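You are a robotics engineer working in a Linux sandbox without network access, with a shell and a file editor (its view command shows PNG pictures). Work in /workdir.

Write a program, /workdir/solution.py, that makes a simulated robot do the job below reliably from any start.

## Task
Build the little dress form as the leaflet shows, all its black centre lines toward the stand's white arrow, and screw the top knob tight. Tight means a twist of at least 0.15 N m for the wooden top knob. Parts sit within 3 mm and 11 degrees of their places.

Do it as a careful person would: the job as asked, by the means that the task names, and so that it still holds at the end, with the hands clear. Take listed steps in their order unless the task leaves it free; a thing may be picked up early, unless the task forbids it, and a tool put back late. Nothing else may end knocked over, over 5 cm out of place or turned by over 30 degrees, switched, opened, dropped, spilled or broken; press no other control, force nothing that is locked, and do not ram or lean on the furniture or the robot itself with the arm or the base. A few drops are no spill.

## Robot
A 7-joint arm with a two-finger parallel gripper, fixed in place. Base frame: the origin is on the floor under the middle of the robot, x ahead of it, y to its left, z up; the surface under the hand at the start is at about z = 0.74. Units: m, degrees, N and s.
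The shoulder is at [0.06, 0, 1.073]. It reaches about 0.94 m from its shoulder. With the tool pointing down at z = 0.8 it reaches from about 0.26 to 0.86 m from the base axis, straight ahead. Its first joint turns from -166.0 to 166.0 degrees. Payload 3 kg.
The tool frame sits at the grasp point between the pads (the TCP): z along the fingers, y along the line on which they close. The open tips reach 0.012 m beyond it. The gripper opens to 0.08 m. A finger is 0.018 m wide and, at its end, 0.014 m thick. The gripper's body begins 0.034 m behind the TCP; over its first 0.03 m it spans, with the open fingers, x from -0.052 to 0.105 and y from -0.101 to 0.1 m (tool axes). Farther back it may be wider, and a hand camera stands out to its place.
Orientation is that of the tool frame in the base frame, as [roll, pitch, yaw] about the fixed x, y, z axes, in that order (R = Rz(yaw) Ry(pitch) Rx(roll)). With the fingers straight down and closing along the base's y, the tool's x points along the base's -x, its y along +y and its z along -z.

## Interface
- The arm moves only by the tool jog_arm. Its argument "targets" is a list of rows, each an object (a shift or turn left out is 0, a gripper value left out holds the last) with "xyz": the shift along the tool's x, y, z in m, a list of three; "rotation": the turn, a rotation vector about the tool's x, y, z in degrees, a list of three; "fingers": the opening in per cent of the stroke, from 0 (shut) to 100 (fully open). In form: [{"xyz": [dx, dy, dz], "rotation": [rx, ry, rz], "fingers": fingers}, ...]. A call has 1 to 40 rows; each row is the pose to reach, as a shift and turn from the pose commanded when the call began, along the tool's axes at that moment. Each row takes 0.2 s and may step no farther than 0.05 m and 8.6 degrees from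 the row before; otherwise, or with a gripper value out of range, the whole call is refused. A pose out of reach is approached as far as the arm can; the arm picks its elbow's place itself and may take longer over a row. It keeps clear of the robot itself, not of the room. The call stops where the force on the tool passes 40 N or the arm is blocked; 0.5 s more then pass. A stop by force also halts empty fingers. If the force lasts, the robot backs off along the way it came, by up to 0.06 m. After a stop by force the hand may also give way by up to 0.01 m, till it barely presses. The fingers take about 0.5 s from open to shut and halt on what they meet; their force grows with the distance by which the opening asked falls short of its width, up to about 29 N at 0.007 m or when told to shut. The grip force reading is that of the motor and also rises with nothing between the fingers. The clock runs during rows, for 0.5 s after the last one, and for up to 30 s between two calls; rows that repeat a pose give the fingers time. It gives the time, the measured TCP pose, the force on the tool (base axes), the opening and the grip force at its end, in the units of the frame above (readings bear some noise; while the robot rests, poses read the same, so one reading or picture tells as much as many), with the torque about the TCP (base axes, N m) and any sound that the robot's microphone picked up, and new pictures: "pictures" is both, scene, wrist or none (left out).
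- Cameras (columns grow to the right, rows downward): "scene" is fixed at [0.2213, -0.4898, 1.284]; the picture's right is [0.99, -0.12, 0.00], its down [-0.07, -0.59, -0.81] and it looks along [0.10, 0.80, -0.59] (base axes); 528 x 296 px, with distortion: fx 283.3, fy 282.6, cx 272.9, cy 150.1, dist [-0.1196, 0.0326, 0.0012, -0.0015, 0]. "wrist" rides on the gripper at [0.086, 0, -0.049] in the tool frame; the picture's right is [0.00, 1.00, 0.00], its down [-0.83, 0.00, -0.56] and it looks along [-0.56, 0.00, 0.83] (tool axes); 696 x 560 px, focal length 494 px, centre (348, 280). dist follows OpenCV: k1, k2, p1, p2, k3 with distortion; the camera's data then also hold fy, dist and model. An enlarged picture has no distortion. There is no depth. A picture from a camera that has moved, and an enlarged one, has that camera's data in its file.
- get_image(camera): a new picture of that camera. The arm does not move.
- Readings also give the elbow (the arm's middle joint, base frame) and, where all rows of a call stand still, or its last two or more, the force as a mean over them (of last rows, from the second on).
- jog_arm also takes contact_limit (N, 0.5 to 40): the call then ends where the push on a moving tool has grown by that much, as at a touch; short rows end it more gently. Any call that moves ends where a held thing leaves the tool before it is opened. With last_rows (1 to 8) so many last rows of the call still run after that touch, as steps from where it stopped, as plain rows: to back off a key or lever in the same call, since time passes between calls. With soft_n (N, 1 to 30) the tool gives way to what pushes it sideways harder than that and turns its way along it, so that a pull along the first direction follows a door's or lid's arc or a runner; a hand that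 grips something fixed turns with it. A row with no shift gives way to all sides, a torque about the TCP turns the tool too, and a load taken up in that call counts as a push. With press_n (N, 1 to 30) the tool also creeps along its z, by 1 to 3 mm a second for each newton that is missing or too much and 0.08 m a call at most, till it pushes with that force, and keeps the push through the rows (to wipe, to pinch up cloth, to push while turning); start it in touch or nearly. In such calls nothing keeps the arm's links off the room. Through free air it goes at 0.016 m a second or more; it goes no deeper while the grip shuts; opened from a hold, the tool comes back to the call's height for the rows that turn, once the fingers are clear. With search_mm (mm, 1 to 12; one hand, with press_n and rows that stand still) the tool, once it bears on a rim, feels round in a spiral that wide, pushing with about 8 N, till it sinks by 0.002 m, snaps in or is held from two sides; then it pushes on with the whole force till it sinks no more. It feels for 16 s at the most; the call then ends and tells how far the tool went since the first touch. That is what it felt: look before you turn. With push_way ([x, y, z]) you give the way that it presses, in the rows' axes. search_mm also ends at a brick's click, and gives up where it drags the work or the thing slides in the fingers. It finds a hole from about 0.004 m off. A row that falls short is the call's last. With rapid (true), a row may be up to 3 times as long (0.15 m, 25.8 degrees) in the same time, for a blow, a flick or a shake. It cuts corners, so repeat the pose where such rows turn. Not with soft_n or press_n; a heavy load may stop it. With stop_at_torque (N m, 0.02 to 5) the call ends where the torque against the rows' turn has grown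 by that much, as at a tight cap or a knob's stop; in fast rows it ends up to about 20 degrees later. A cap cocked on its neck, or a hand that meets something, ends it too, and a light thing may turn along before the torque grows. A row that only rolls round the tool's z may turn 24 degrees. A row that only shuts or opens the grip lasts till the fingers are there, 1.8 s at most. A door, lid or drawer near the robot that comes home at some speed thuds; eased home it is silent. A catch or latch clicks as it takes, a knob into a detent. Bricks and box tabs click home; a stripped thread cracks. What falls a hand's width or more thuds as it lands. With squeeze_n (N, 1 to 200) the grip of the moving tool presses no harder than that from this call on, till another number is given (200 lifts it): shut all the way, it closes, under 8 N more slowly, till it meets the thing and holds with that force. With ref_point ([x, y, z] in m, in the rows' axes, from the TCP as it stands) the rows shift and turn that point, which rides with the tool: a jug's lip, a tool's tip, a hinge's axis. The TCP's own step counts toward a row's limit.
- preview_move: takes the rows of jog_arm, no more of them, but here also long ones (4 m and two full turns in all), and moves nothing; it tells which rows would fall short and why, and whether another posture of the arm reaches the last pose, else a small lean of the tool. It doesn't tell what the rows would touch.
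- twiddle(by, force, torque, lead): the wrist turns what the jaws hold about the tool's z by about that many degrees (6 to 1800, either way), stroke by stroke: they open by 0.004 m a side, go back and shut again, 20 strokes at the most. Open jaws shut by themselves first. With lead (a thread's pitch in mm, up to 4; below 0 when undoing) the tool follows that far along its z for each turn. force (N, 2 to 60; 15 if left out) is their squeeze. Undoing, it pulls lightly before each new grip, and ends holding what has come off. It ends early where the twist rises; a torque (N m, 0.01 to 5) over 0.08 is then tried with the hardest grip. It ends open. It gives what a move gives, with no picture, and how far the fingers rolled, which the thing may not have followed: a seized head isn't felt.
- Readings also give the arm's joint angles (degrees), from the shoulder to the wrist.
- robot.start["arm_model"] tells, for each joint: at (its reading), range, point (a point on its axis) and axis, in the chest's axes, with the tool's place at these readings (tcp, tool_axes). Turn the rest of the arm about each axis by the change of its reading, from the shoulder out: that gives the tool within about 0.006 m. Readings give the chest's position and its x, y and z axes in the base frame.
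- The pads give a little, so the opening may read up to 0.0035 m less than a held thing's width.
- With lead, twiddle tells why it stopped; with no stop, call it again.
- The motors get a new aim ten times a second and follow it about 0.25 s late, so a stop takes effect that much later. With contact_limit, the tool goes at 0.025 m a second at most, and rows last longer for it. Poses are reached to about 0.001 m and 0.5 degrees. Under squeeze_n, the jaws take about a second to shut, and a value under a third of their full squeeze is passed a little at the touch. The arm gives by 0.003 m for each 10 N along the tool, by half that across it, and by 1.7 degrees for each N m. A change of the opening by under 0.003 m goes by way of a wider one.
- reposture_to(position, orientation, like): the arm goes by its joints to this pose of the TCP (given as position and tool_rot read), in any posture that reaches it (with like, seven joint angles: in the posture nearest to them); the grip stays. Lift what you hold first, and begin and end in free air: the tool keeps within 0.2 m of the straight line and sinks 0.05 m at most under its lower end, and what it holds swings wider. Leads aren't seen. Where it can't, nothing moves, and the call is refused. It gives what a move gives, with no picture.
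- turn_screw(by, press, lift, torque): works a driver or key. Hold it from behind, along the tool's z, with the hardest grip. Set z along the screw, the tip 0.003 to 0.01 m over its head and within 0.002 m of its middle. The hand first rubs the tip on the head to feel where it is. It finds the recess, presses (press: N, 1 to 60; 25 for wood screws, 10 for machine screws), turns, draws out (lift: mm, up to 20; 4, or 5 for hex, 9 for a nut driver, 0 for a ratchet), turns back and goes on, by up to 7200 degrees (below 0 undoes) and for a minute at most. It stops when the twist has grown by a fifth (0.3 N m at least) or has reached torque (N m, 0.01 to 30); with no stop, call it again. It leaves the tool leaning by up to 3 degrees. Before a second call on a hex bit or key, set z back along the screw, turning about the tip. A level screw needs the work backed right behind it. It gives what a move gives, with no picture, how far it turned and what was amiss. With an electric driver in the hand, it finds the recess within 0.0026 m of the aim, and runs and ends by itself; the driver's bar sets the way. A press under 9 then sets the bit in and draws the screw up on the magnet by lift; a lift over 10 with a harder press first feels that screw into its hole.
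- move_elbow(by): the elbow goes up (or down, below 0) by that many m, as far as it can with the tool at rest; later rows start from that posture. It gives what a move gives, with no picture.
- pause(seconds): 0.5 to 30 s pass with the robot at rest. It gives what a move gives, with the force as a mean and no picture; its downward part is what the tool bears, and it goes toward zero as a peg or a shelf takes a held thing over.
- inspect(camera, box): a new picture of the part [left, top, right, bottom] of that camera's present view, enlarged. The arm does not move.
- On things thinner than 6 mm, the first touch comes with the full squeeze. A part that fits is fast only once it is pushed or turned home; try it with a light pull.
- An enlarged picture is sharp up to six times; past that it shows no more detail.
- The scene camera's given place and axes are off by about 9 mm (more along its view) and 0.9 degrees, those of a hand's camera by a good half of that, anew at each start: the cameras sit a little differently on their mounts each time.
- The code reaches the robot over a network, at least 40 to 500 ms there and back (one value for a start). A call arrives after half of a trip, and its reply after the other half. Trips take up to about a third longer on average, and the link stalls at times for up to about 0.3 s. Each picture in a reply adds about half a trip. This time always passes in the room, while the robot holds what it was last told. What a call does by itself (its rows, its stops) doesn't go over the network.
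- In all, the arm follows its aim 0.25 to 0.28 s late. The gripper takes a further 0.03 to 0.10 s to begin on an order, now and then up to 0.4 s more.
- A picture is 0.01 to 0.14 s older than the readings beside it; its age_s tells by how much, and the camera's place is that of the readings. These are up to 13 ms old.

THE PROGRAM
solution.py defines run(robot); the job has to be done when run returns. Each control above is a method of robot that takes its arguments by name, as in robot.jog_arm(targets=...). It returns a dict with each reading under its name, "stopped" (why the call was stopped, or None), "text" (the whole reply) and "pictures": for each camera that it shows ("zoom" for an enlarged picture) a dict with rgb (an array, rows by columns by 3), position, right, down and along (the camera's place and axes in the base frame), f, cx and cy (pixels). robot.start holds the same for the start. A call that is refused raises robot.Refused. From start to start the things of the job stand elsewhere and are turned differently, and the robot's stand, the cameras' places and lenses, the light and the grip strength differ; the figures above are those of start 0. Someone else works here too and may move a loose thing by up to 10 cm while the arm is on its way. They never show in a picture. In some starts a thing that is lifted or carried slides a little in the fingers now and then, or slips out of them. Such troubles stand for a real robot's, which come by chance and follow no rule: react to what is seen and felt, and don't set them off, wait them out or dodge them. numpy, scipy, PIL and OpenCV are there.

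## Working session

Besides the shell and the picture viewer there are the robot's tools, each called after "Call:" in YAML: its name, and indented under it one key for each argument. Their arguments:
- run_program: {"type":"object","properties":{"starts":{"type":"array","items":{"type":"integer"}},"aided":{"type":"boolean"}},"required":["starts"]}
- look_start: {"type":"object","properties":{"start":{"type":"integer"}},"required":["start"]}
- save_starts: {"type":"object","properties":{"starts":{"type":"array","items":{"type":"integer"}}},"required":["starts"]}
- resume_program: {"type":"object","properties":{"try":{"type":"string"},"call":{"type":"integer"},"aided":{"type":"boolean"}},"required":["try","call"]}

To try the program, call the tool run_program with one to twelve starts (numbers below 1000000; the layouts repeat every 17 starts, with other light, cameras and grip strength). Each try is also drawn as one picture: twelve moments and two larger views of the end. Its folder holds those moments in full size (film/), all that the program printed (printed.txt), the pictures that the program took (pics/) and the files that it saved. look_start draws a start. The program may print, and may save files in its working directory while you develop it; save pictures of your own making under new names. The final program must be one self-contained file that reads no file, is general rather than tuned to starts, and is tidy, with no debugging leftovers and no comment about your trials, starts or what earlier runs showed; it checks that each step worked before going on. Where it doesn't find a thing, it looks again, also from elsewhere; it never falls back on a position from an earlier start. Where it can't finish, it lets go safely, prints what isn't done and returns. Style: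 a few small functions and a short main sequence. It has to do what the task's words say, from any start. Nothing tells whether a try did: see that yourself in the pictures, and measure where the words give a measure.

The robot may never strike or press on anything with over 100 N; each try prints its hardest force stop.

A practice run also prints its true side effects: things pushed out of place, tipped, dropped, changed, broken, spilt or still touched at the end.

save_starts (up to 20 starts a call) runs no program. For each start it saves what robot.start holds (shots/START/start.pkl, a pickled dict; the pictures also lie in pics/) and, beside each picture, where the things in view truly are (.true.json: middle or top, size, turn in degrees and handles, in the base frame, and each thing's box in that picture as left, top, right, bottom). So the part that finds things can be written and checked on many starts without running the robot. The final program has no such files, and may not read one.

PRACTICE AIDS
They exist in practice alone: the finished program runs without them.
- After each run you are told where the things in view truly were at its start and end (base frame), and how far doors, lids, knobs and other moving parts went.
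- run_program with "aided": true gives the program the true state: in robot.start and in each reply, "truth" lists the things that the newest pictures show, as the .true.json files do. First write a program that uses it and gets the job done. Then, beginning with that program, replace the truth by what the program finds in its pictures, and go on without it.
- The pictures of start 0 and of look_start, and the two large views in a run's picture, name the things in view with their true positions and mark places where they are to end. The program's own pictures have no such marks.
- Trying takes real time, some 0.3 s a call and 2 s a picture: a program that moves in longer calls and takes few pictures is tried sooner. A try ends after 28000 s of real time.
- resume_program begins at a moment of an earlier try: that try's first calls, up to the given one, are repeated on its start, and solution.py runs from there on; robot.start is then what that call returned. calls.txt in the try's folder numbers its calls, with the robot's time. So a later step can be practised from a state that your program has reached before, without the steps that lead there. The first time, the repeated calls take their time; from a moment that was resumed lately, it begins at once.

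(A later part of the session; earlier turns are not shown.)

Call:
run_program:
  starts: [204,205,206,207,208,209,210,211,212,213,214,215]
  aided: false

```text
start 204: the program ran to its end; ended at 1211 s after 454 calls; force stops 0; side effects: none; picture: runs/053_start204/film.png
truly, at the start (base frame, m): form stand middle [0.352, 0.226, 0.864], turned 20.0 degrees; brass seat ring middle [0.578, 0.187, 0.751], turned 129.0 degrees; hip section middle [0.341, 0.42, 0.758], turned -126.0 degrees; waist section middle [0.496, 0.074, 0.756], turned 51.0 degrees; rib section middle [0.197, 0.374, 0.754], turned -42.0 degrees; chest section middle [0.674, -0.053, 0.756], turned -64.0 degrees; shoulder section middle [0.495, 0.336, 0.755], turned 92.0 degrees; neck section middle [0.437, 0.451, 0.75], turned -36.0 degrees; steel neck ring middle [0.623, 0.133, 0.751], turned 129.0 degrees; padded arm middle [0.732, 0.202, 0.835], turned -48.0 degrees; padded arm middle [0.691, 0.248, 0.835], turned 132.0 degrees; wooden top knob middle [0.205, 0.529, 0.755], turned 86.0 degrees; dress form leaflet middle [0.427, 0.667, 0.873], turned -45.0 degrees
truly, at the end (base frame, m): form stand middle [0.409, 0.234, 0.864], turned 20.0 degrees; hip section middle [0.409, 0.233, 0.814], turned 17.0 degrees; waist section middle [0.409, 0.233, 0.848], turned 19.0 degrees; rib section middle [0.41, 0.234, 0.878], turned 18.0 degrees; chest section middle [0.41, 0.234, 0.908], turned 17.0 degrees; shoulder section middle [0.41, 0.234, 0.939], turned 17.0 degrees; neck section middle [0.41, 0.234, 0.963], turned 16.0 degrees; steel neck ring middle [0.409, 0.234, 0.976], turned -15.0 degrees; padded arm middle [0.354, 0.217, 0.884], turned -164.0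 degrees; padded arm middle [0.465, 0.251, 0.884], turned 17.0 degrees; wooden top knob middle [0.409, 0.234, 0.995], turned 36.0 degrees; ring rest middle [0.599, 0.162, 0.744], turned -51.0 degrees; arm rest middle [0.711, 0.225, 0.82], turned -48.0 degrees
The dress form is built.

start 205: the program ran to its end; ended at 1228 s after 555 calls; force stops 0; side effects: none; picture: runs/053_start205/film.png
truly, at the start (base frame, m): form stand middle [0.553, 0.4, 0.864], turned 44.0 degrees; brass seat ring middle [0.694, 0.312, 0.751], turned 121.0 degrees; hip section middle [0.286, 0.654, 0.758], turned -77.0 degrees; waist section middle [0.604, 0.227, 0.756], turned 59.0 degrees; rib section middle [0.53, 0.577, 0.754], turned 48.0 degrees; chest section middle [0.678, 0.48, 0.756], turned 32.0 degrees; shoulder section middle [0.403, 0.474, 0.755], turned 163.0 degrees; neck section middle [0.448, 0.607, 0.75], turned 62.0 degrees; steel neck ring middle [0.73, 0.252, 0.751], turned 121.0 degrees; padded arm middle [0.864, 0.272, 0.835], turned -33.0 degrees; padded arm middle [0.812, 0.306, 0.835], turned 147.0 degrees; wooden top knob middle [0.297, 0.523, 0.755], turned -164.0 degrees
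truly, at the end (base frame, m): form stand middle [0.544, 0.382, 0.864], turned 43.0 degrees; hip section middle [0.545, 0.382, 0.814], turned 42.0 degrees; waist section middle [0.544, 0.382, 0.848], turned 41.0 degrees; rib section middle [0.544, 0.382, 0.878], turned 41.0 degrees; chest section middle [0.544, 0.382, 0.908], turned 40.0 degrees; shoulder section middle [0.544, 0.382, 0.938], turned 40.0 degrees; neck section middle [0.544, 0.382, 0.963], turned 38.0 degrees; steel neck ring middle [0.544, 0.382, 0.976], turned -114.0 degrees; padded arm middle [0.5, 0.345, 0.884], turned -139.0 degrees; padded arm middle [0.588, 0.419, 0.884], turned 40.0 degrees; wooden top knob middle [0.544, 0.382, 0.995], turned 104.0 degrees; arm rest middle [0.816, 0.275, 0.82], turned -33.0 degrees
The dress form is built.

start 206: the program ran to its end; ended at 1274 s after 442 calls; force stops 0; side effects: none; picture: runs/053_start206/film.png
truly, at the start (base frame, m): form stand middle [0.657, 0.527, 0.864], turned 60.0 degrees; brass seat ring middle [0.494, 0.268, 0.751], turned 142.0 degrees; hip section middle [0.298, 0.507, 0.758], turned 119.0 degrees; waist section middle [0.417, 0.41, 0.756], turned -56.0 degrees; rib section middle [0.295, 0.722, 0.754], turned -159.0 degrees; chest section middle [0.57, 0.127, 0.756], turned -126.0 degrees; shoulder section middle [0.449, 0.578, 0.755], turned 116.0 degrees; neck section middle [0.141, 0.667, 0.75], turned 82.0 degrees; steel neck ring middle [0.55, 0.225, 0.751], turned 142.0 degrees; padded arm middle [0.735, 0.206, 0.835], turned -59.0 degrees; padded arm middle [0.703, 0.26, 0.835], turned 121.0 degrees; wooden top knob middle [0.477, 0.35, 0.755], turned -153.0 degrees; ring rest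 middle [0.52, 0.249, 0.744], turned -38.0 degrees; arm rest middle [0.719, 0.233, 0.82], turned -59.0 degrees
truly, at the end (base frame, m): form stand middle [0.561, 0.467, 0.864], turned 61.0 degrees; hip section middle [0.561, 0.467, 0.814], turned 61.0 degrees; waist section middle [0.561, 0.467, 0.848], turned 61.0 degrees; rib section middle [0.561, 0.467, 0.878], turned 61.0 degrees; chest section middle [0.561, 0.466, 0.907], turned 60.0 degrees; shoulder section middle [0.561, 0.467, 0.938], turned 61.0 degrees; neck section middle [0.561, 0.467, 0.963], turned 59.0 degrees; steel neck ring middle [0.561, 0.467, 0.976], turned -32.0 degrees; padded arm middle [0.532, 0.417, 0.884], turned -119.0 degrees; padded arm middle [0.589, 0.517, 0.884], turned 61.0 degrees; wooden top knob middle [0.561, 0.467, 0.995], turned -130.0 degrees; ring rest middle [0.52, 0.249, 0.744], turned -38.0 degrees; arm rest middle [0.719, 0.233, 0.82], turned -59.0 degrees; dress form leaflet middle [0.498, 0.809, 0.873], turned -45.0 degrees
brass ring: the stand is no longer where it was
The dress form is built.

start 207: the program ran to its end; ended at 1158 s after 473 calls; force stops 1, the hardest at 40 N; side effects: none; picture: runs/053_start207/film.png
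truly, at the start (base frame, m): form stand middle [0.48, 0.41, 0.864], turned 41.0 degrees; brass seat ring middle [0.455, 0.252, 0.751], turned 135.0 degrees; hip section middle [0.391, 0.187, 0.758], turned -64.0 degrees; waist section middle [0.528, 0.044, 0.756], turned 7.0 degrees; rib section middle [0.302, 0.356, 0.754], turned -30.0 degrees; chest section middle [0.661, 0.155, 0.756], turned -85.0 degrees; shoulder section middle [0.372, 0.487, 0.755], turned 56.0 degrees; neck section middle [0.149, 0.645, 0.75], turned -66.0 degrees; steel neck ring middle [0.505, 0.203, 0.751], turned 135.0 degrees; padded arm middle [0.741, 0.232, 0.835], turned -47.0 degrees; padded arm middle [0.699, 0.277, 0.835], turned 133.0 degrees; wooden top knob middle [0.147, 0.459, 0.755], turned -71.0 degrees
truly, at the end (base frame, m): form stand middle [0.481, 0.412, 0.864], turned 41.0 degrees; hip section middle [0.482, 0.412, 0.814], turned 41.0 degrees; waist section middle [0.482, 0.412, 0.848], turned 41.0 degrees; rib section middle [0.482, 0.412, 0.878], turned 39.0 degrees; chest section middle [0.481, 0.412, 0.908], turned 39.0 degrees; shoulder section middle [0.482, 0.412, 0.938], turned 39.0 degrees; neck section middle [0.481, 0.412, 0.963], turned 38.0 degrees; steel neck ring middle [0.481, 0.411, 0.976], turned -24.0 degrees; padded arm middle [0.437, 0.375, 0.884], turned -141.0 degrees; padded arm middle [0.526, 0.448, 0.884], turned 39.0 degrees; wooden top knob middle [0.481, 0.412, 0.995], turned 26.0 degrees; ring rest middle [0.478, 0.229, 0.744], turned -45.0 degrees; arm rest middle [0.72, 0.255, 0.82], turned -47.0 degrees; dress form leaflet middle [0.409, 0.755, 0.873], turned -43.0 degrees
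The dress form is built.

start 208: the program ran to its end; ended at 1208 s after 479 calls; force stops 0; side effects: none; picture: runs/053_start208/film.png
truly, at the start (base frame, m): form stand middle [0.154, 0.466, 0.864], turned 35.0 degrees; brass seat ring middle [0.354, 0.445, 0.751], turned 158.0 degrees; hip section middle [-0.033, 0.511, 0.758], turned -135.0 degrees; waist section middle [0.554, 0.315, 0.756], turned 180.0 degrees; rib section middle [-0.161, 0.527, 0.754], turned -118.0 degrees; chest section middle [0.6, 0.422, 0.756], turned 66.0 degrees; shoulder section middle [0.299, 0.669, 0.755], turned 48.0 degrees; neck section middle [0.01, 0.402, 0.75], turned 45.0 degrees; steel neck ring middle [0.419, 0.418, 0.751], turned 158.0 degrees; padded arm middle [0.498, 0.57, 0.835], turned -6.0 degrees; padded arm middle [0.436, 0.576, 0.835], turned 174.0 degrees; wooden top knob middle [0.449, 0.328, 0.755], turned 49.0 degrees; ring rest middle [0.384, 0.433, 0.744], turned -22.0 degrees
truly, at the end (base frame, m): form stand middle [0.154, 0.465, 0.864], turned 35.0 degrees; hip section middle [0.153, 0.465, 0.814], turned 34.0 degrees; waist section middle [0.154, 0.465, 0.848], turned 34.0 degrees; rib section middle [-0.217, 0.379, 0.757], turned 76.0 degrees; chest section middle [0.6, 0.422, 0.756], turned 66.0 degrees; shoulder section middle [0.299, 0.669, 0.755], turned 48.0 degrees; neck section middle [0.01, 0.402, 0.75], turned 45.0 degrees; steel neck ring middle [0.419, 0.418, 0.751], turned 158.0 degrees; padded arm middle [0.498, 0.57, 0.835], turned -6.0 degrees; padded arm middle [0.436, 0.576, 0.835], turned 174.0 degrees; wooden top knob middle [0.449, 0.328, 0.755], turned 49.0 degrees; thick washer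 middle [-0.26, 0.388, 0.755], turned 0.0 degrees; thick washer middle [-0.26, 0.332, 0.755], turned 0.0 degrees; yellow fly weight middle [-0.255, 0.49, 0.753], turned 180.0 degrees; washer rest middle [-0.261, 0.36, 0.748], turned 0.0 degrees; black thumb nut middle [-0.33, 0.39, 0.747], turned 180.0 degrees
rib: it slipped out of the fingers
rib: the hand did not get through: None
rib: the hand did not get through: None
rib: the hand did not get through: None
rib: the hand did not get through: None
rib: the hand did not get through: None
rib: the hand did not get through: None
rib: the hand did not get through: None
rib: the hand did not get through: None
rib: the hand did not get through: None
rib: the hand did not get through: None
rib: the hand did not get through: None
Not done: fitting the rib, fitting the chest, fitting the shoulder, fitting the neck, fitting the steel ring, fitting the knob, fitting the first arm, fitting the second arm, tightening the knob.

start 209: the program ran to its end; ended at 1450 s after 664 calls; force stops 0; side effects: none; picture: runs/053_start209/film.png
truly, at the start (base frame, m): form stand middle [0.496, 0.479, 0.864], turned -108.0 degrees; brass seat ring middle [0.589, 0.28, 0.751], turned 163.0 degrees; hip section middle [0.275, 0.435, 0.758], turned 70.0 degrees; waist section middle [0.688, 0.45, 0.756], turned 73.0 degrees; rib section middle [0.269, 0.626, 0.754], turned 74.0 degrees; chest section middle [0.714, 0.122, 0.756], turned 144.0 degrees; shoulder section middle [0.397, 0.649, 0.755], turned -38.0 degrees; neck section middle [0.141, 0.61, 0.75], turned -27.0 degrees; steel neck ring middle [0.656, 0.259, 0.751], turned 163.0 degrees; padded arm middle [0.77, 0.363, 0.835], turned 162.0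 degrees; wooden top knob middle [0.252, 0.784, 0.755], turned 35.0 degrees
truly, at the end (base frame, m): form stand middle [0.495, 0.478, 0.864], turned -110.0 degrees; hip section middle [0.496, 0.478, 0.814], turned -112.0 degrees; waist section middle [0.495, 0.478, 0.848], turned -112.0 degrees; rib section middle [0.495, 0.478, 0.878], turned -114.0 degrees; chest section middle [0.495, 0.478, 0.908], turned -113.0 degrees; shoulder section middle [0.495, 0.478, 0.938], turned -113.0 degrees; neck section middle [0.495, 0.478, 0.963], turned -115.0 degrees; steel neck ring middle [0.496, 0.478, 0.976], turned -27.0 degrees; padded arm middle [0.517, 0.532, 0.884], turned 67.0 degrees; padded arm middle [0.473, 0.425, 0.884], turned -113.0 degrees; wooden top knob middle [0.495, 0.478, 0.995], turned 129.0 degrees; dress form leaflet middle [0.489, 0.798, 0.873], turned -42.0 degrees; ring rest middle [0.62, 0.27, 0.744], turned -17.0 degrees; arm rest middle [0.783, 0.342, 0.82], turned -18.0 degrees
The dress form is built.

start 210: the program ran to its end; ended at 1155 s after 466 calls; force stops 0; side effects: none; picture: runs/053_start210/film.png
truly, at the start (base frame, m): form stand middle [0.555, 0.48, 0.864], turned -116.0 degrees; brass seat ring middle [0.505, 0.279, 0.751], turned 115.0 degrees; hip section middle [0.354, 0.464, 0.758], turned 142.0 degrees; waist section middle [0.32, 0.341, 0.756], turned 122.0 degrees; rib section middle [0.142, 0.646, 0.754], turned -92.0 degrees; chest section middle [0.747, 0.18, 0.756], turned 101.0 degrees; shoulder section middle [0.367, 0.579, 0.755], turned -45.0 degrees; neck section middle [0.297, 0.664, 0.75], turned 138.0 degrees; steel neck ring middle [0.534, 0.215, 0.751],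 turned 115.0 degrees; padded arm middle [0.698, 0.352, 0.835], turned -59.0 degrees; padded arm middle [0.666, 0.405, 0.835], turned 121.0 degrees; wooden top knob middle [0.385, 0.284, 0.755], turned -99.0 degrees; ring rest middle [0.519, 0.25, 0.744], turned -65.0 degrees
truly, at the end (base frame, m): form stand middle [0.555, 0.48, 0.864], turned -117.0 degrees; hip section middle [0.556, 0.479, 0.814], turned -118.0 degrees; waist section middle [0.556, 0.479, 0.848], turned -118.0 degrees; rib section middle [0.555, 0.479, 0.878], turned -118.0 degrees; chest section middle [0.555, 0.48, 0.908], turned -119.0 degrees; shoulder section middle [0.555, 0.48, 0.938], turned -119.0 degrees; neck section middle [0.555, 0.48, 0.963], turned -121.0 degrees; steel neck ring middle [0.556, 0.479, 0.976], turned -32.0 degrees; padded arm middle [0.583, 0.53, 0.884], turned 61.0 degrees; padded arm middle [0.527, 0.429, 0.884], turned -119.0 degrees; wooden top knob middle [0.555, 0.48, 0.995], turned -132.0 degrees; arm rest middle [0.7, 0.368, 0.82], turned -60.0 degrees; ring rest middle [0.519, 0.25, 0.744], turned -65.0 degrees
The dress form is built.

start 211: the program ran to its end; ended at 1100 s after 444 calls; force stops 0; side effects: none; picture: runs/053_start211/film.png
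truly, at the start (base frame, m): form stand middle [0.472, 0.108, 0.864], turned -156.0 degrees; brass seat ring middle [0.591, 0.221, 0.751], turned 125.0 degrees; hip section middle [0.335, 0.365, 0.758], turned 176.0 degrees; waist section middle [0.607, 0.019, 0.756], turned -31.0 degrees; rib section middle [0.511, 0.334, 0.754], turned -103.0 degrees; chest section middle [0.783, 0.081, 0.756], turned -154.0 degrees; shoulder section middle [0.374, 0.512, 0.755], turned -114.0 degrees; neck section middle [0.313, 0.255, 0.75], turned -2.0 degrees; steel neck ring middle [0.631, 0.163, 0.751], turned 125.0 degrees; padded arm middle [0.793, 0.226, 0.835], turned -15.0 degrees; padded arm middle [0.733, 0.243, 0.835], turned 165.0 degrees; wooden top knob middle [0.223, 0.393, 0.755], turned -128.0 degrees; dress form leaflet middle [0.484, 0.678, 0.873], turned -43.0 degrees; yellow fly weight middle [0.166, 0.668, 0.753], turned 135.0 degrees; yellow fly weight middle [0.223, 0.725, 0.753], turned 135.0 degrees; washer rest middle [0.071, 0.58, 0.748], turned -45.0 degrees
truly, at the end (base frame, m): form stand middle [0.481, 0.144, 0.864], turned -155.0 degrees; hip section middle [0.481, 0.144, 0.814], turned -156.0 degrees; waist section middle [0.48, 0.144, 0.848], turned -157.0 degrees; rib section middle [0.481, 0.144, 0.878], turned -157.0 degrees; chest section middle [0.481, 0.145, 0.908], turned -157.0 degrees; shoulder section middle [0.481, 0.144, 0.938], turned -157.0 degrees; neck section middle [0.481, 0.144, 0.963], turned -158.0 degrees; steel neck ring middle [0.48, 0.144, 0.976], turned -8.0 degrees; padded arm middle [0.534, 0.167, 0.884], turned 24.0 degrees; padded arm middle [0.428, 0.121, 0.884], turned -156.0 degrees; wooden top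 knob middle [0.481, 0.144, 0.995], turned 39.0 degrees; ring rest middle [0.609, 0.194, 0.744], turned -55.0 degrees; arm rest middle [0.764, 0.234, 0.82], turned -34.0 degrees
The dress form is built.

start 212: the program ran to its end; ended at 2256 s after 823 calls; force stops 0; side effects: none; picture: runs/053_start212/film.png
truly, at the start (base frame, m): form stand middle [0.775, 0.421, 0.864], turned 49.0 degrees; brass seat ring middle [0.658, 0.338, 0.751], turned 143.0 degrees; hip section middle [0.3, 0.403, 0.758], turned -171.0 degrees; waist section middle [0.618, 0.069, 0.756], turned 77.0 degrees; rib section middle [0.498, 0.36, 0.754], turned -168.0 degrees; chest section middle [0.846, 0.077, 0.756], turned -38.0 degrees; shoulder section middle [0.426, 0.531, 0.755], turned -155.0 degrees; neck section middle [0.399, 0.294, 0.75], turned 90.0 degrees; steel neck ring middle [0.714, 0.295, 0.751], turned 143.0 degrees; padded arm middle [0.815, 0.221, 0.835], turned -36.0 degrees; padded arm middle [0.765, 0.257, 0.835], turned 144.0 degrees; wooden top knob middle [0.577, 0.447, 0.755], turned 174.0 degrees
truly, at the end (base frame, m): form stand middle [0.55, 0.175, 0.864], turned 48.0 degrees; hip section middle [0.55, 0.175, 0.814], turned 50.0 degrees; waist section middle [0.55, 0.175, 0.848], turned 46.0 degrees; rib section middle [0.55, 0.175, 0.878], turned 45.0 degrees; chest section middle [0.55, 0.175, 0.908], turned 45.0 degrees; shoulder section middle [0.55, 0.175, 0.938], turned 49.0 degrees; neck section middle [0.55, 0.175, 0.963], turned 48.0 degrees; steel neck ring middle [0.55, 0.175, 0.976], turned -36.0 degrees; padded arm middle [0.512, 0.131, 0.884], turned -131.0 degrees; padded arm middle [0.588,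 0.218, 0.884], turned 49.0 degrees; wooden top knob middle [0.55, 0.175, 0.995], turned -158.0 degrees; arm rest middle [0.79, 0.239, 0.82], turned -55.0 degrees; ring rest middle [0.66, 0.331, 0.744], turned -37.0 degrees
brass ring: the stand is no longer where it was
chest: it slipped out of the fingers
chest: there is no room to take hold of it
ring rest: there is no room to take hold of it
ring rest: there is no room to take hold of it
ring rest: there is no room to take hold of it
The dress form is built.

start 213: the program ran to its end; ended at 1143 s after 491 calls; force stops 0; side effects: none; picture: runs/053_start213/film.png
truly, at the start (base frame, m): form stand middle [0.537, 0.347, 0.864], turned 56.0 degrees; brass seat ring middle [0.489, 0.159, 0.751], turned 115.0 degrees; hip section middle [0.393, 0.24, 0.758], turned 5.0 degrees; waist section middle [0.652, -0.016, 0.756], turned -102.0 degrees; rib section middle [0.136, 0.486, 0.754], turned 60.0 degrees; chest section middle [0.707, 0.125, 0.756], turned 0.0 degrees; shoulder section middle [0.463, 0.501, 0.755], turned -47.0 degrees; neck section middle [0.313, 0.443, 0.75], turned -136.0 degrees; steel neck ring middle [0.518, 0.095, 0.751], turned 115.0 degrees; padded arm middle [0.801, 0.23, 0.835], turned -8.0 degrees; padded arm middle [0.74, 0.239, 0.835], turned 172.0 degrees; wooden top knob middle [0.447, 0.067, 0.755], turned -41.0 degrees; ring rest middle [0.502, 0.129, 0.744], turned -65.0 degrees
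truly, at the end (base frame, m): form stand middle [0.539, 0.347, 0.864], turned 56.0 degrees; hip section middle [0.539, 0.347, 0.814], turned 56.0 degrees; waist section middle [0.539, 0.347, 0.848], turned 55.0 degrees; rib section middle [0.539, 0.347, 0.878], turned 55.0 degrees; chest section middle [0.539, 0.347, 0.908], turned 55.0 degrees; shoulder section middle [0.539, 0.347, 0.938], turned 54.0 degrees; neck section middle [0.539, 0.347, 0.963], turned 53.0 degrees; steel neck ring middle [0.538, 0.347, 0.976], turned -38.0 degrees; padded arm middle [0.506, 0.3, 0.884], turned -126.0 degrees; padded arm middle [0.573, 0.394, 0.884], turned 54.0 degrees; wooden top knob middle [0.539, 0.347, 0.995], turned 120.0 degrees; arm rest middle [0.749, 0.228, 0.82], turned -8.0 degrees; dress form leaflet middle [0.51, 0.656, 0.873], turned -46.0 degrees; ring rest middle [0.502, 0.129, 0.744], turned -65.0 degrees
The dress form is built.

start 214: the program ran to its end; ended at 1127 s after 470 calls; force stops 0; side effects: none; picture: runs/053_start214/film.png
truly, at the start (base frame, m): form stand middle [0.653, 0.442, 0.864], turned 141.0 degrees; brass seat ring middle [0.646, 0.261, 0.751], turned 133.0 degrees; hip section middle [0.386, 0.407, 0.758], turned 175.0 degrees; waist section middle [0.524, 0.316, 0.756], turned 166.0 degrees; rib section middle [0.255, 0.655, 0.754], turned 73.0 degrees; chest section middle [0.574, 0.176, 0.756], turned 17.0 degrees; shoulder section middle [0.347, 0.557, 0.755], turned -173.0 degrees; neck section middle [0.253, 0.456, 0.75], turned -42.0 degrees; steel neck ring middle [0.694, 0.209, 0.751], turned 133.0 degrees; padded arm middle [0.816, 0.304, 0.835], turned -82.0 degrees; padded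 arm middle [0.808, 0.365, 0.835], turned 98.0 degrees; wooden top knob middle [0.582, 0.522, 0.755], turned 29.0 degrees; dress form leaflet middle [0.532, 0.753, 0.873], turned -45.0 degrees; ring rest middle [0.668, 0.237, 0.744], turned -47.0 degrees
truly, at the end (base frame, m): form stand middle [0.651, 0.44, 0.864], turned 137.0 degrees; hip section middle [0.651, 0.439, 0.814], turned 138.0 degrees; waist section middle [0.651, 0.439, 0.848], turned 138.0 degrees; rib section middle [0.651, 0.439, 0.878], turned 138.0 degrees; chest section middle [0.651, 0.439, 0.908], turned 138.0 degrees; shoulder section middle [0.651, 0.439, 0.938], turned 138.0 degrees; neck section middle [0.651, 0.439, 0.963], turned 137.0 degrees; steel neck ring middle [0.651, 0.439, 0.976], turned -15.0 degrees; padded arm middle [0.695, 0.401, 0.884], turned -40.0 degrees; padded arm middle [0.609, 0.479, 0.884], turned 138.0 degrees; wooden top knob middle [0.651, 0.44, 0.995], turned 44.0 degrees; arm rest middle [0.793, 0.303, 0.82], turned -64.0 degrees; ring rest middle [0.668, 0.237, 0.744], turned -47.0 degrees; dress form leaflet middle [0.532, 0.753, 0.873], turned -45.0 degrees
The dress form is built.

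start 215: the program ran to its end; ended at 1125 s after 465 calls; force stops 0; side effects: none; picture: runs/053_start215/film.png
truly, at the start (base frame, m): form stand middle [0.472, 0.338, 0.864], turned -126.0 degrees; brass seat ring middle [0.592, 0.191, 0.751], turned 148.0 degrees; hip section middle [0.35, 0.207, 0.758], turned 11.0 degrees; waist section middle [0.656, 0.386, 0.756], turned -26.0 degrees; rib section middle [0.263, 0.335, 0.754], turned 73.0 degrees; chest section middle [0.517, 0.098, 0.756], turned -7.0 degrees; shoulder section middle [0.178, 0.612, 0.755], turned 69.0 degrees; neck section middle [0.317, 0.514, 0.75], turned -111.0 degrees; steel neck ring middle [0.651, 0.155, 0.751], turned 148.0 degrees; padded arm middle [0.761, 0.256, 0.835], turned -20.0 degrees; padded arm middle [0.702, 0.277, 0.835], turned 160.0 degrees; wooden top knob middle [0.376, 0.399, 0.755], turned -140.0 degrees; dress form leaflet middle [0.433, 0.646, 0.873], turned -44.0 degrees; arm rest middle [0.731, 0.267, 0.82], turned -20.0 degrees; ring rest middle [0.619, 0.174, 0.744], turned -32.0 degrees
truly, at the end (base frame, m): form stand middle [0.467, 0.335, 0.864], turned -127.0 degrees; hip section middle [0.467, 0.335, 0.814], turned -129.0 degrees; waist section middle [0.467, 0.335, 0.848], turned -127.0 degrees; rib section middle [0.467, 0.335, 0.878], turned -129.0 degrees; chest section middle [0.467, 0.335, 0.908], turned -128.0 degrees; shoulder section middle [0.467, 0.335, 0.939], turned -128.0 degrees; neck section middle [0.467, 0.335, 0.963], turned -130.0 degrees; steel neck ring middle [0.467, 0.335, 0.976], turned -12.0 degrees; padded arm middle [0.503, 0.38, 0.884], turned 51.0 degrees; padded arm middle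 [0.431, 0.29, 0.884], turned -129.0 degrees; wooden top knob middle [0.467, 0.335, 0.995], turned -20.0 degrees; dress form leaflet middle [0.433, 0.646, 0.873], turned -44.0 degrees; arm rest middle [0.731, 0.267, 0.82], turned -20.0 degrees; ring rest middle [0.619, 0.174, 0.744], turned -32.0 degrees
chest: the chest is no longer where it was
The dress form is built.
```

```bash
cd /workdir; cat src/*.py | cmp - solution.py && echo same; ls runs/053_start208 runs/053_start208/pics | tail -22; tail -30 runs/053_start208/calls.txt | cut -c1-200; grep -n -iE "force|stop" runs/053_start207/calls.txt | head; cat src/e_reach.py
```

```text
same
487_wrist.json
487_wrist.png
491_wrist.json
491_wrist.png
494_wrist.json
494_wrist.png
503_wrist.json
503_wrist.png
506_wrist.json
506_wrist.png
509_wrist.json
509_wrist.png
513_wrist.json
513_wrist.png
515_wrist.json
515_wrist.png
519_wrist.json
519_wrist.png
522_wrist.json
522_wrist.png
525_wrist.json
525_wrist.png
448 1133.1 s jog_arm
449 1134.9 s reposture_to
450 1136.1 s jog_arm
451 1139.5 s jog_arm
452 1140.8 s reposture_to
453 1142.0 s jog_arm
454 1144.7 s jog_arm
455 1146.0 s reposture_to
456 1147.2 s jog_arm
457 1151.2 s jog_arm
458 1154.2 s jog_arm
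459 1155.3 s jog_arm
460 1158.6 s jog_arm
461 1159.7 s jog_arm
462 1162.9 s jog_arm
463 1166.0 s jog_arm
464 1169.0 s jog_arm
465 1170.2 s jog_arm
466 1172.4 s jog_arm
467 1174.6 s jog_arm
468 1175.8 s jog_arm
469 1178.2 s jog_arm
470 1180.3 s jog_arm
471 1181.5 s jog_arm
472 1199.6 s jog_arm
473 1204.0 s jog_arm
474 1204.9 s jog_arm
475 1205.9 s jog_arm
476 1206.8 s jog_arm
477 1207.8 s jog_arm


# ---------------------------------------------------------------- where the arm can go

UPPER_ARM, FOREARM, LONGEST_SPAN = 0.3266, 0.3928, 0.713
TRAVEL_Z, ROOM, FAR = 1.075, 5 * MM, 0.031
HAND_BOXES = MM * np.array([
    [[-22, -102, -100], [22, 102, -34]], [[-54, -33, -100], [0, 33, -44]], [[-38, -102, -128], [32, 102, -82]],
    [[70, -18, -90], [111, 18, -48]], [[0, -15, -110], [100, 15, -74]], [[0, -30, -160], [90, 30, -107]]])
HAND_CORNERS = np.array([corner for box in HAND_BOXES for corner in itertools.product(*box.T)])


def finger_boxes(gap):
    boxes = MM * np.array([[[-9, 0, -12], [9, 16, 12]], [[-11, 0, -34], [11, 27, -12]]]) + [0, gap / 2, 0]
    return np.vstack([boxes, np.sort(boxes * [1, -1, 1], axis=1)])


def hand_pose(position, heading, lean=0):
    """Fingers down and the camera looking along `heading`; a lean swings the fingertips that way too."""
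    return frame(position, [0, 0, heading]) @ frame(turn=[0, 180 - lean, 0])


def heading_of(pose):
    return bearing(pose[:3, 1]) - 90


def lean_of(pose):
    return -np.degrees(np.arcsin(pose[2, 0]))


def polar(pose):
    """Distance and bearing from the arm's first joint."""
    offset = pose[:2, 3] - ARM_ROOT[:2]
    return np.linalg.norm(offset), bearing(offset)


def around_robot(radius, angle, z):
    return np.array([*(ARM_ROOT + radius * toward(angle))[:2], z])


class Posture:
    """The arm, elbow up, with the tool at a pose. The wrist sits beside the tool's axis, where it is square to the forearm."""
    SWIVELS = np.radians(np.arange(-99, 100, 3))[:, None]

    def __init__(self, pose):
        along, outward = pose[:3, 2], toward(polar(pose)[1])
        knuckle, inward = pose[:3, 3] - 0.207 * along, unit(outward @ along * along - outward)
        across = np.cross(along, inward)
        backs = np.cos(self.SWIVELS) * inward + np.sin(self.SWIVELS) * across
        sides = np.cos(self.SWIVELS) * across - np.sin(self.SWIVELS) * inward
        wrists = knuckle + 0.088 * backs
        spans = np.linalg.norm(wrists - ARM_ROOT, axis=1, keepdims=True)
        outs = (wrists - ARM_ROOT) / spans
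        aheads = np.minimum((UPPER_ARM ** 2 - FOREARM ** 2 + spans ** 2) / (2 * spans), UPPER_ARM)
        elbows = ARM_ROOT + aheads * outs + np.sqrt((UPPER_ARM ** 2 - aheads ** 2).clip(0)) * unit(UP - outs[:, 2:] * outs)
        lines = unit(wrists - elbows)
        forearms = unit(lines - 0.215 * unit(UP - lines[:, 2:] * lines))
        best = np.argmin(abs(np.sum(sides * forearms, 1)) + 0.02 * abs(self.SWIVELS[:, 0]))
        back, side, wrist, elbow, forearm, (self.span,) = (each[best] for each in (backs, sides, wrists, elbows, forearms, spans))
        self.last_joint = wrap(-bearing(back @ pose[:3, :3]), -225)
        self.possible = 0.25 < self.span < LONGEST_SPAN and forearm @ back < 0.4 and -200 < self.last_joint < 110
        sway = 0.025 * abs(forearm[2])
        self.capsules = [(knuckle + 0.09 * along, knuckle - 0.04 * along, 0.047), (knuckle, wrist, 0.057 + sway),
                         (wrist, elbow, 0.06 + sway), (wrist + 0.075 * side, wrist + 0.07 * side - 0.18 * forearm, 0.056 + sway)]


def within_reach(pose):
    """The pose, drawn toward the robot as far as the arm's length calls for."""
    while Posture(pose).span > LONGEST_SPAN - 4 * MM and polar(pose)[0] > 0.4:
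        pose = frame(-5 * MM * toward(polar(pose)[1])) @ pose
    return pose


def box_distance(boxes, points):
    """The least distance between the boxes and the points, as far as it is under FAR."""
    low, high = boxes[:, 0].min(0) - FAR, boxes[:, 1].max(0) + FAR
    for axis in range(3):
        points = points[(points[:, axis] > low[axis]) & (points[:, axis] < high[axis])]
    outside = np.maximum(boxes[:, :1] - points, points - boxes[:, 1:]).clip(0)
    return np.sqrt(np.einsum('bpk,bpk->bp', outside, outside).min(initial=1))


def clearances(pose, gap, cloud):
    """How far each part of hand and arm stays from the points and the table; the fingers need less, so theirs counts more."""
    posture = Posture(pose)
    yield apply(pose, HAND_CORNERS)[:, 2].min() - TABLE_Z if posture.possible else -1.0
    local = apply(inverse(pose), cloud)
    yield box_distance(HAND_BOXES, local)
    yield 2.5 * box_distance(finger_boxes(gap), local)
    high = cloud[cloud[:, 2] > pose[2, 3]]
    for start, end, radius in posture.capsules:
        yield min(start[2], end[2]) - radius - TABLE_Z
        along, offsets = end - start, high - start
        offsets -= (offsets @ along / (along @ along)).clip(0, 1)[:, None] * along
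        yield np.sqrt(np.einsum('pk,pk->p', offsets, offsets).min(initial=1)) - radius


def clearance(pose, gap, cloud):
    return min(clearances(pose, gap, cloud))


def between(start, goal, spin=0.0, length=0.0):
    """Poses in a straight line to the goal, a row apart even on a way of that length; `spin` is the turn about the vertical."""
    turn, shift = turn_of(inverse(start) @ frame(turn=[0, 0, -spin]) @ goal), goal[:3, 3] - start[:3, 3]
    count = int(max(np.linalg.norm(shift) / 0.033, length / 0.033, (np.linalg.norm(turn) + abs(spin)) / 7.5)) + 1
    return [frame(start[:3, 3] + share * shift, [0, 0, share * spin]) @ frame(turn=turn_of(start)) @ frame(turn=share * turn)
            for share in np.arange(1, count + 1) / count]


def through(waypoints):
    return [pose for start, goal in zip(waypoints, waypoints[1:]) for pose in between(start, goal)]


def swing(start, goal, last_joint):
    """Poses in an arc around the robot, turning the way that the last joint allows."""
    (near, first), (far, last) = polar(start), polar(goal)
    sweep = wrap(last - first)
    rough = sweep + last_joint - Posture(goal).last_joint
    spin = rough + wrap(heading_of(goal) - heading_of(start) - rough)
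    poses = between(start, goal, spin, np.radians(abs(sweep)) * max(near, far))
    for share, pose in zip(np.arange(1, len(poses)) / len(poses), poses):
        pose[:2, 3] = around_robot(near + share * (far - near), first + share * sweep, 0)[:2]
    return [*map(within_reach, poses[:-1]), goal]


def at_height(pose, z):
    return raised(pose, z - pose[2, 3])


def way_up(pose, height=TRAVEL_Z):
    """Poses from this one to the travel height: straight up as far as the arm reaches, then inward too."""
    height = max(height, pose[2, 3])
    straight = [p for z in np.linspace(pose[2, 3], height, 12) if Posture(p := at_height(pose, z)).span < LONGEST_SPAN - 2 * MM]
    return [*straight[-1:], within_reach(at_height(pose, height))]
```

View /workdir/runs/053_start208/film.png

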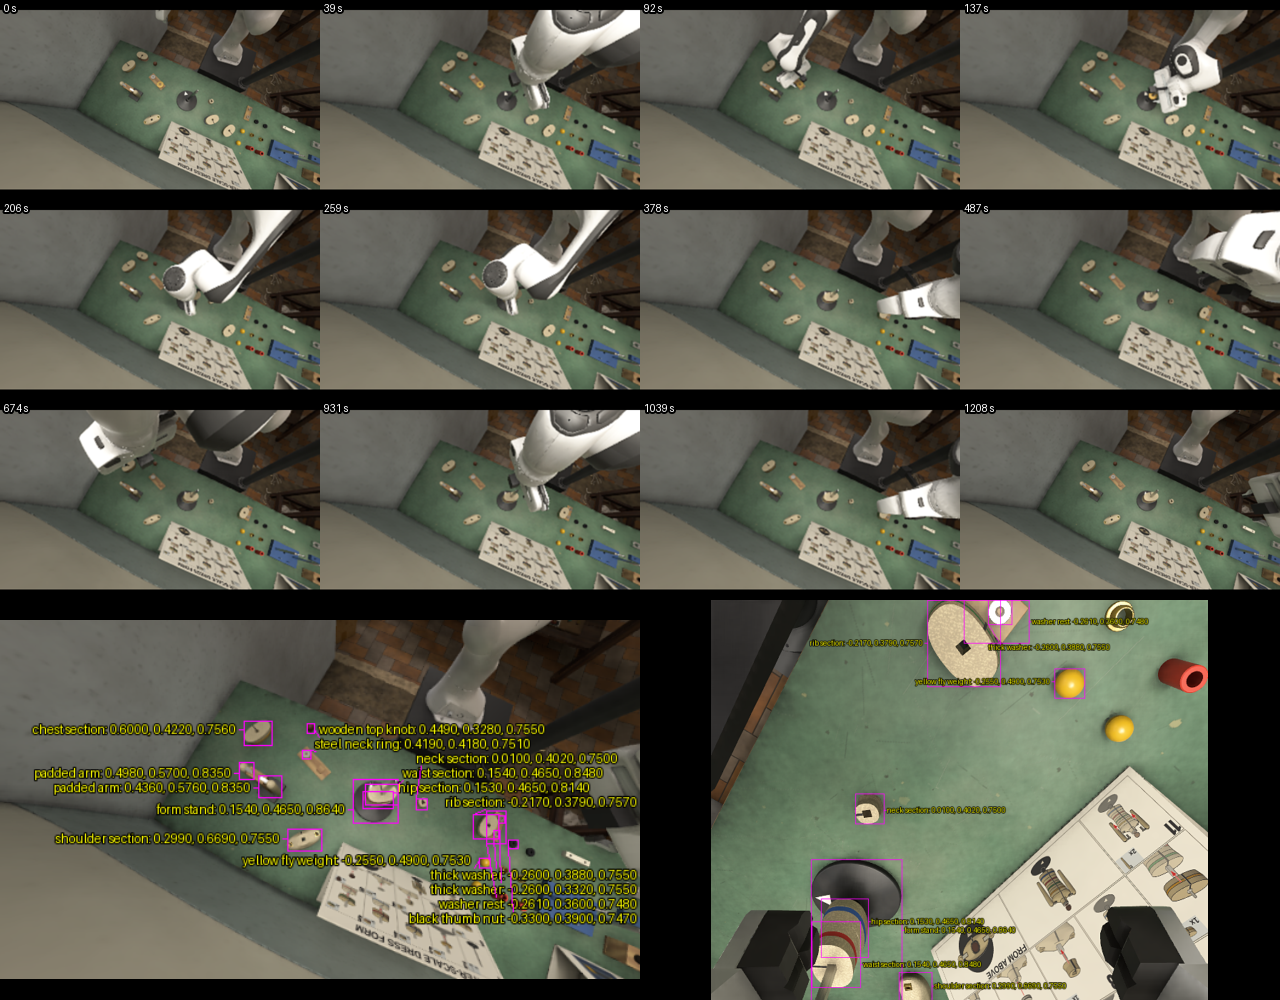

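View /workdir/runs/053_start207/film.png

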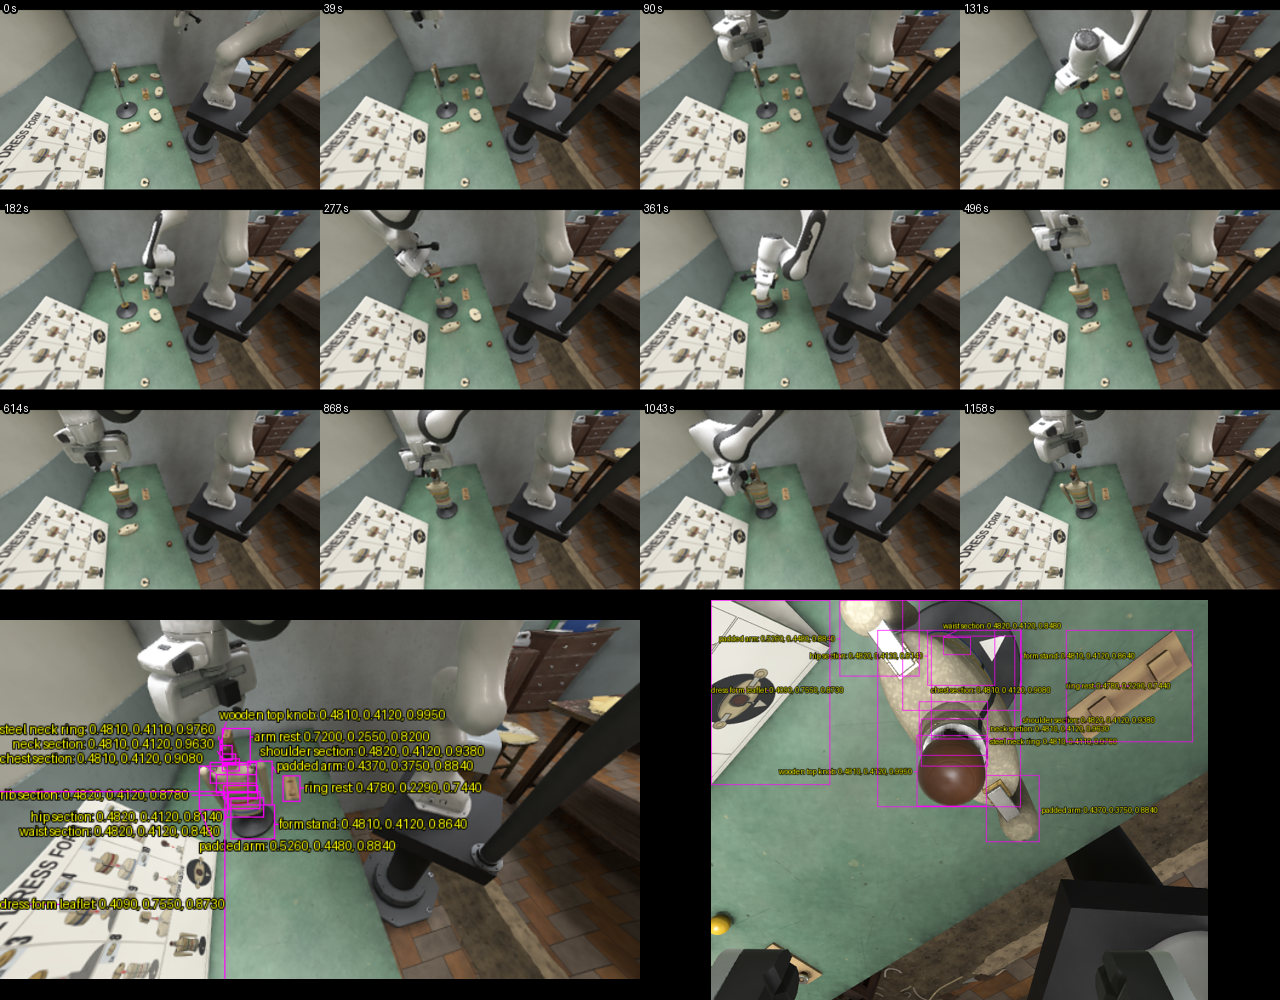

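```bash
cd /workdir; python3 - <<'E'
import cv2, numpy as np
ims=[]
for s in (204,205,206,209,210,211,212,213,214,215):
    im=cv2.imread(f'runs/053_start{s}/film.png')[600:1000]; im=cv2.resize(im,(960,300),interpolation=cv2.INTER_AREA); cv2.putText(im,str(s),(490,30),0,.6,(255,255,255),2); ims.append(im)
cv2.imwrite('m.png',np.vstack([np.hstack(ims[i:i+2]) for i in range(0,10,2)]))
E
cat runs/053_start207/printed.txt; grep -v -E "jog_arm$|reposture_to$" runs/053_start207/calls.txt | head; cat src/*.py | cmp - solution.py && echo unchanged
```

```text
The dress form is built.
370 868.5 s twiddle
371 927.8 s twiddle
372 964.1 s twiddle
unchanged
```

View /workdir/m.png

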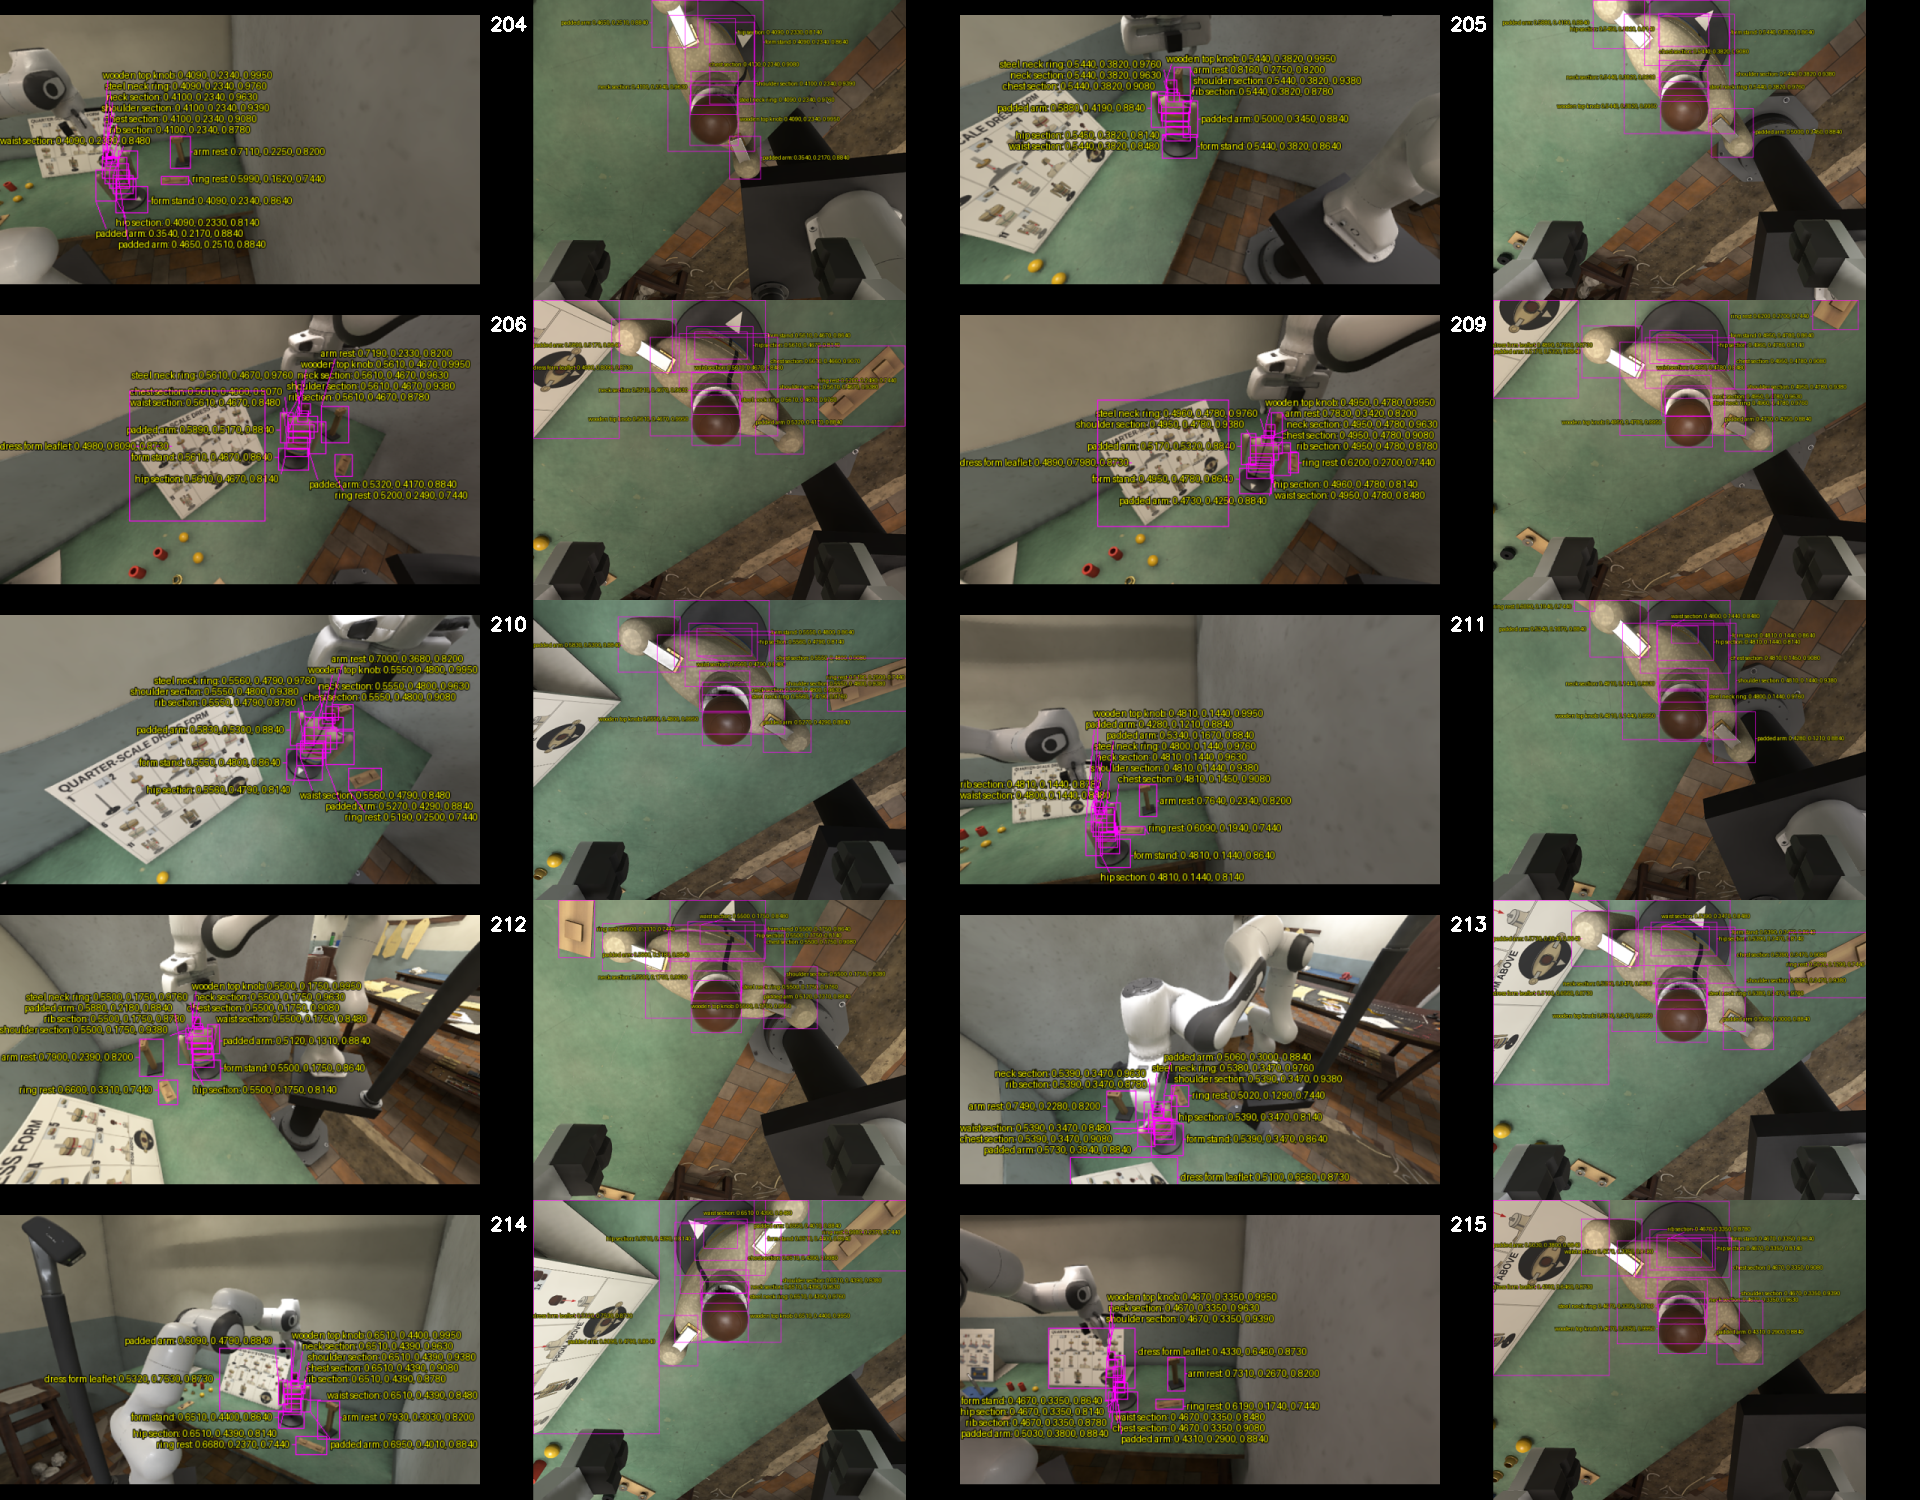

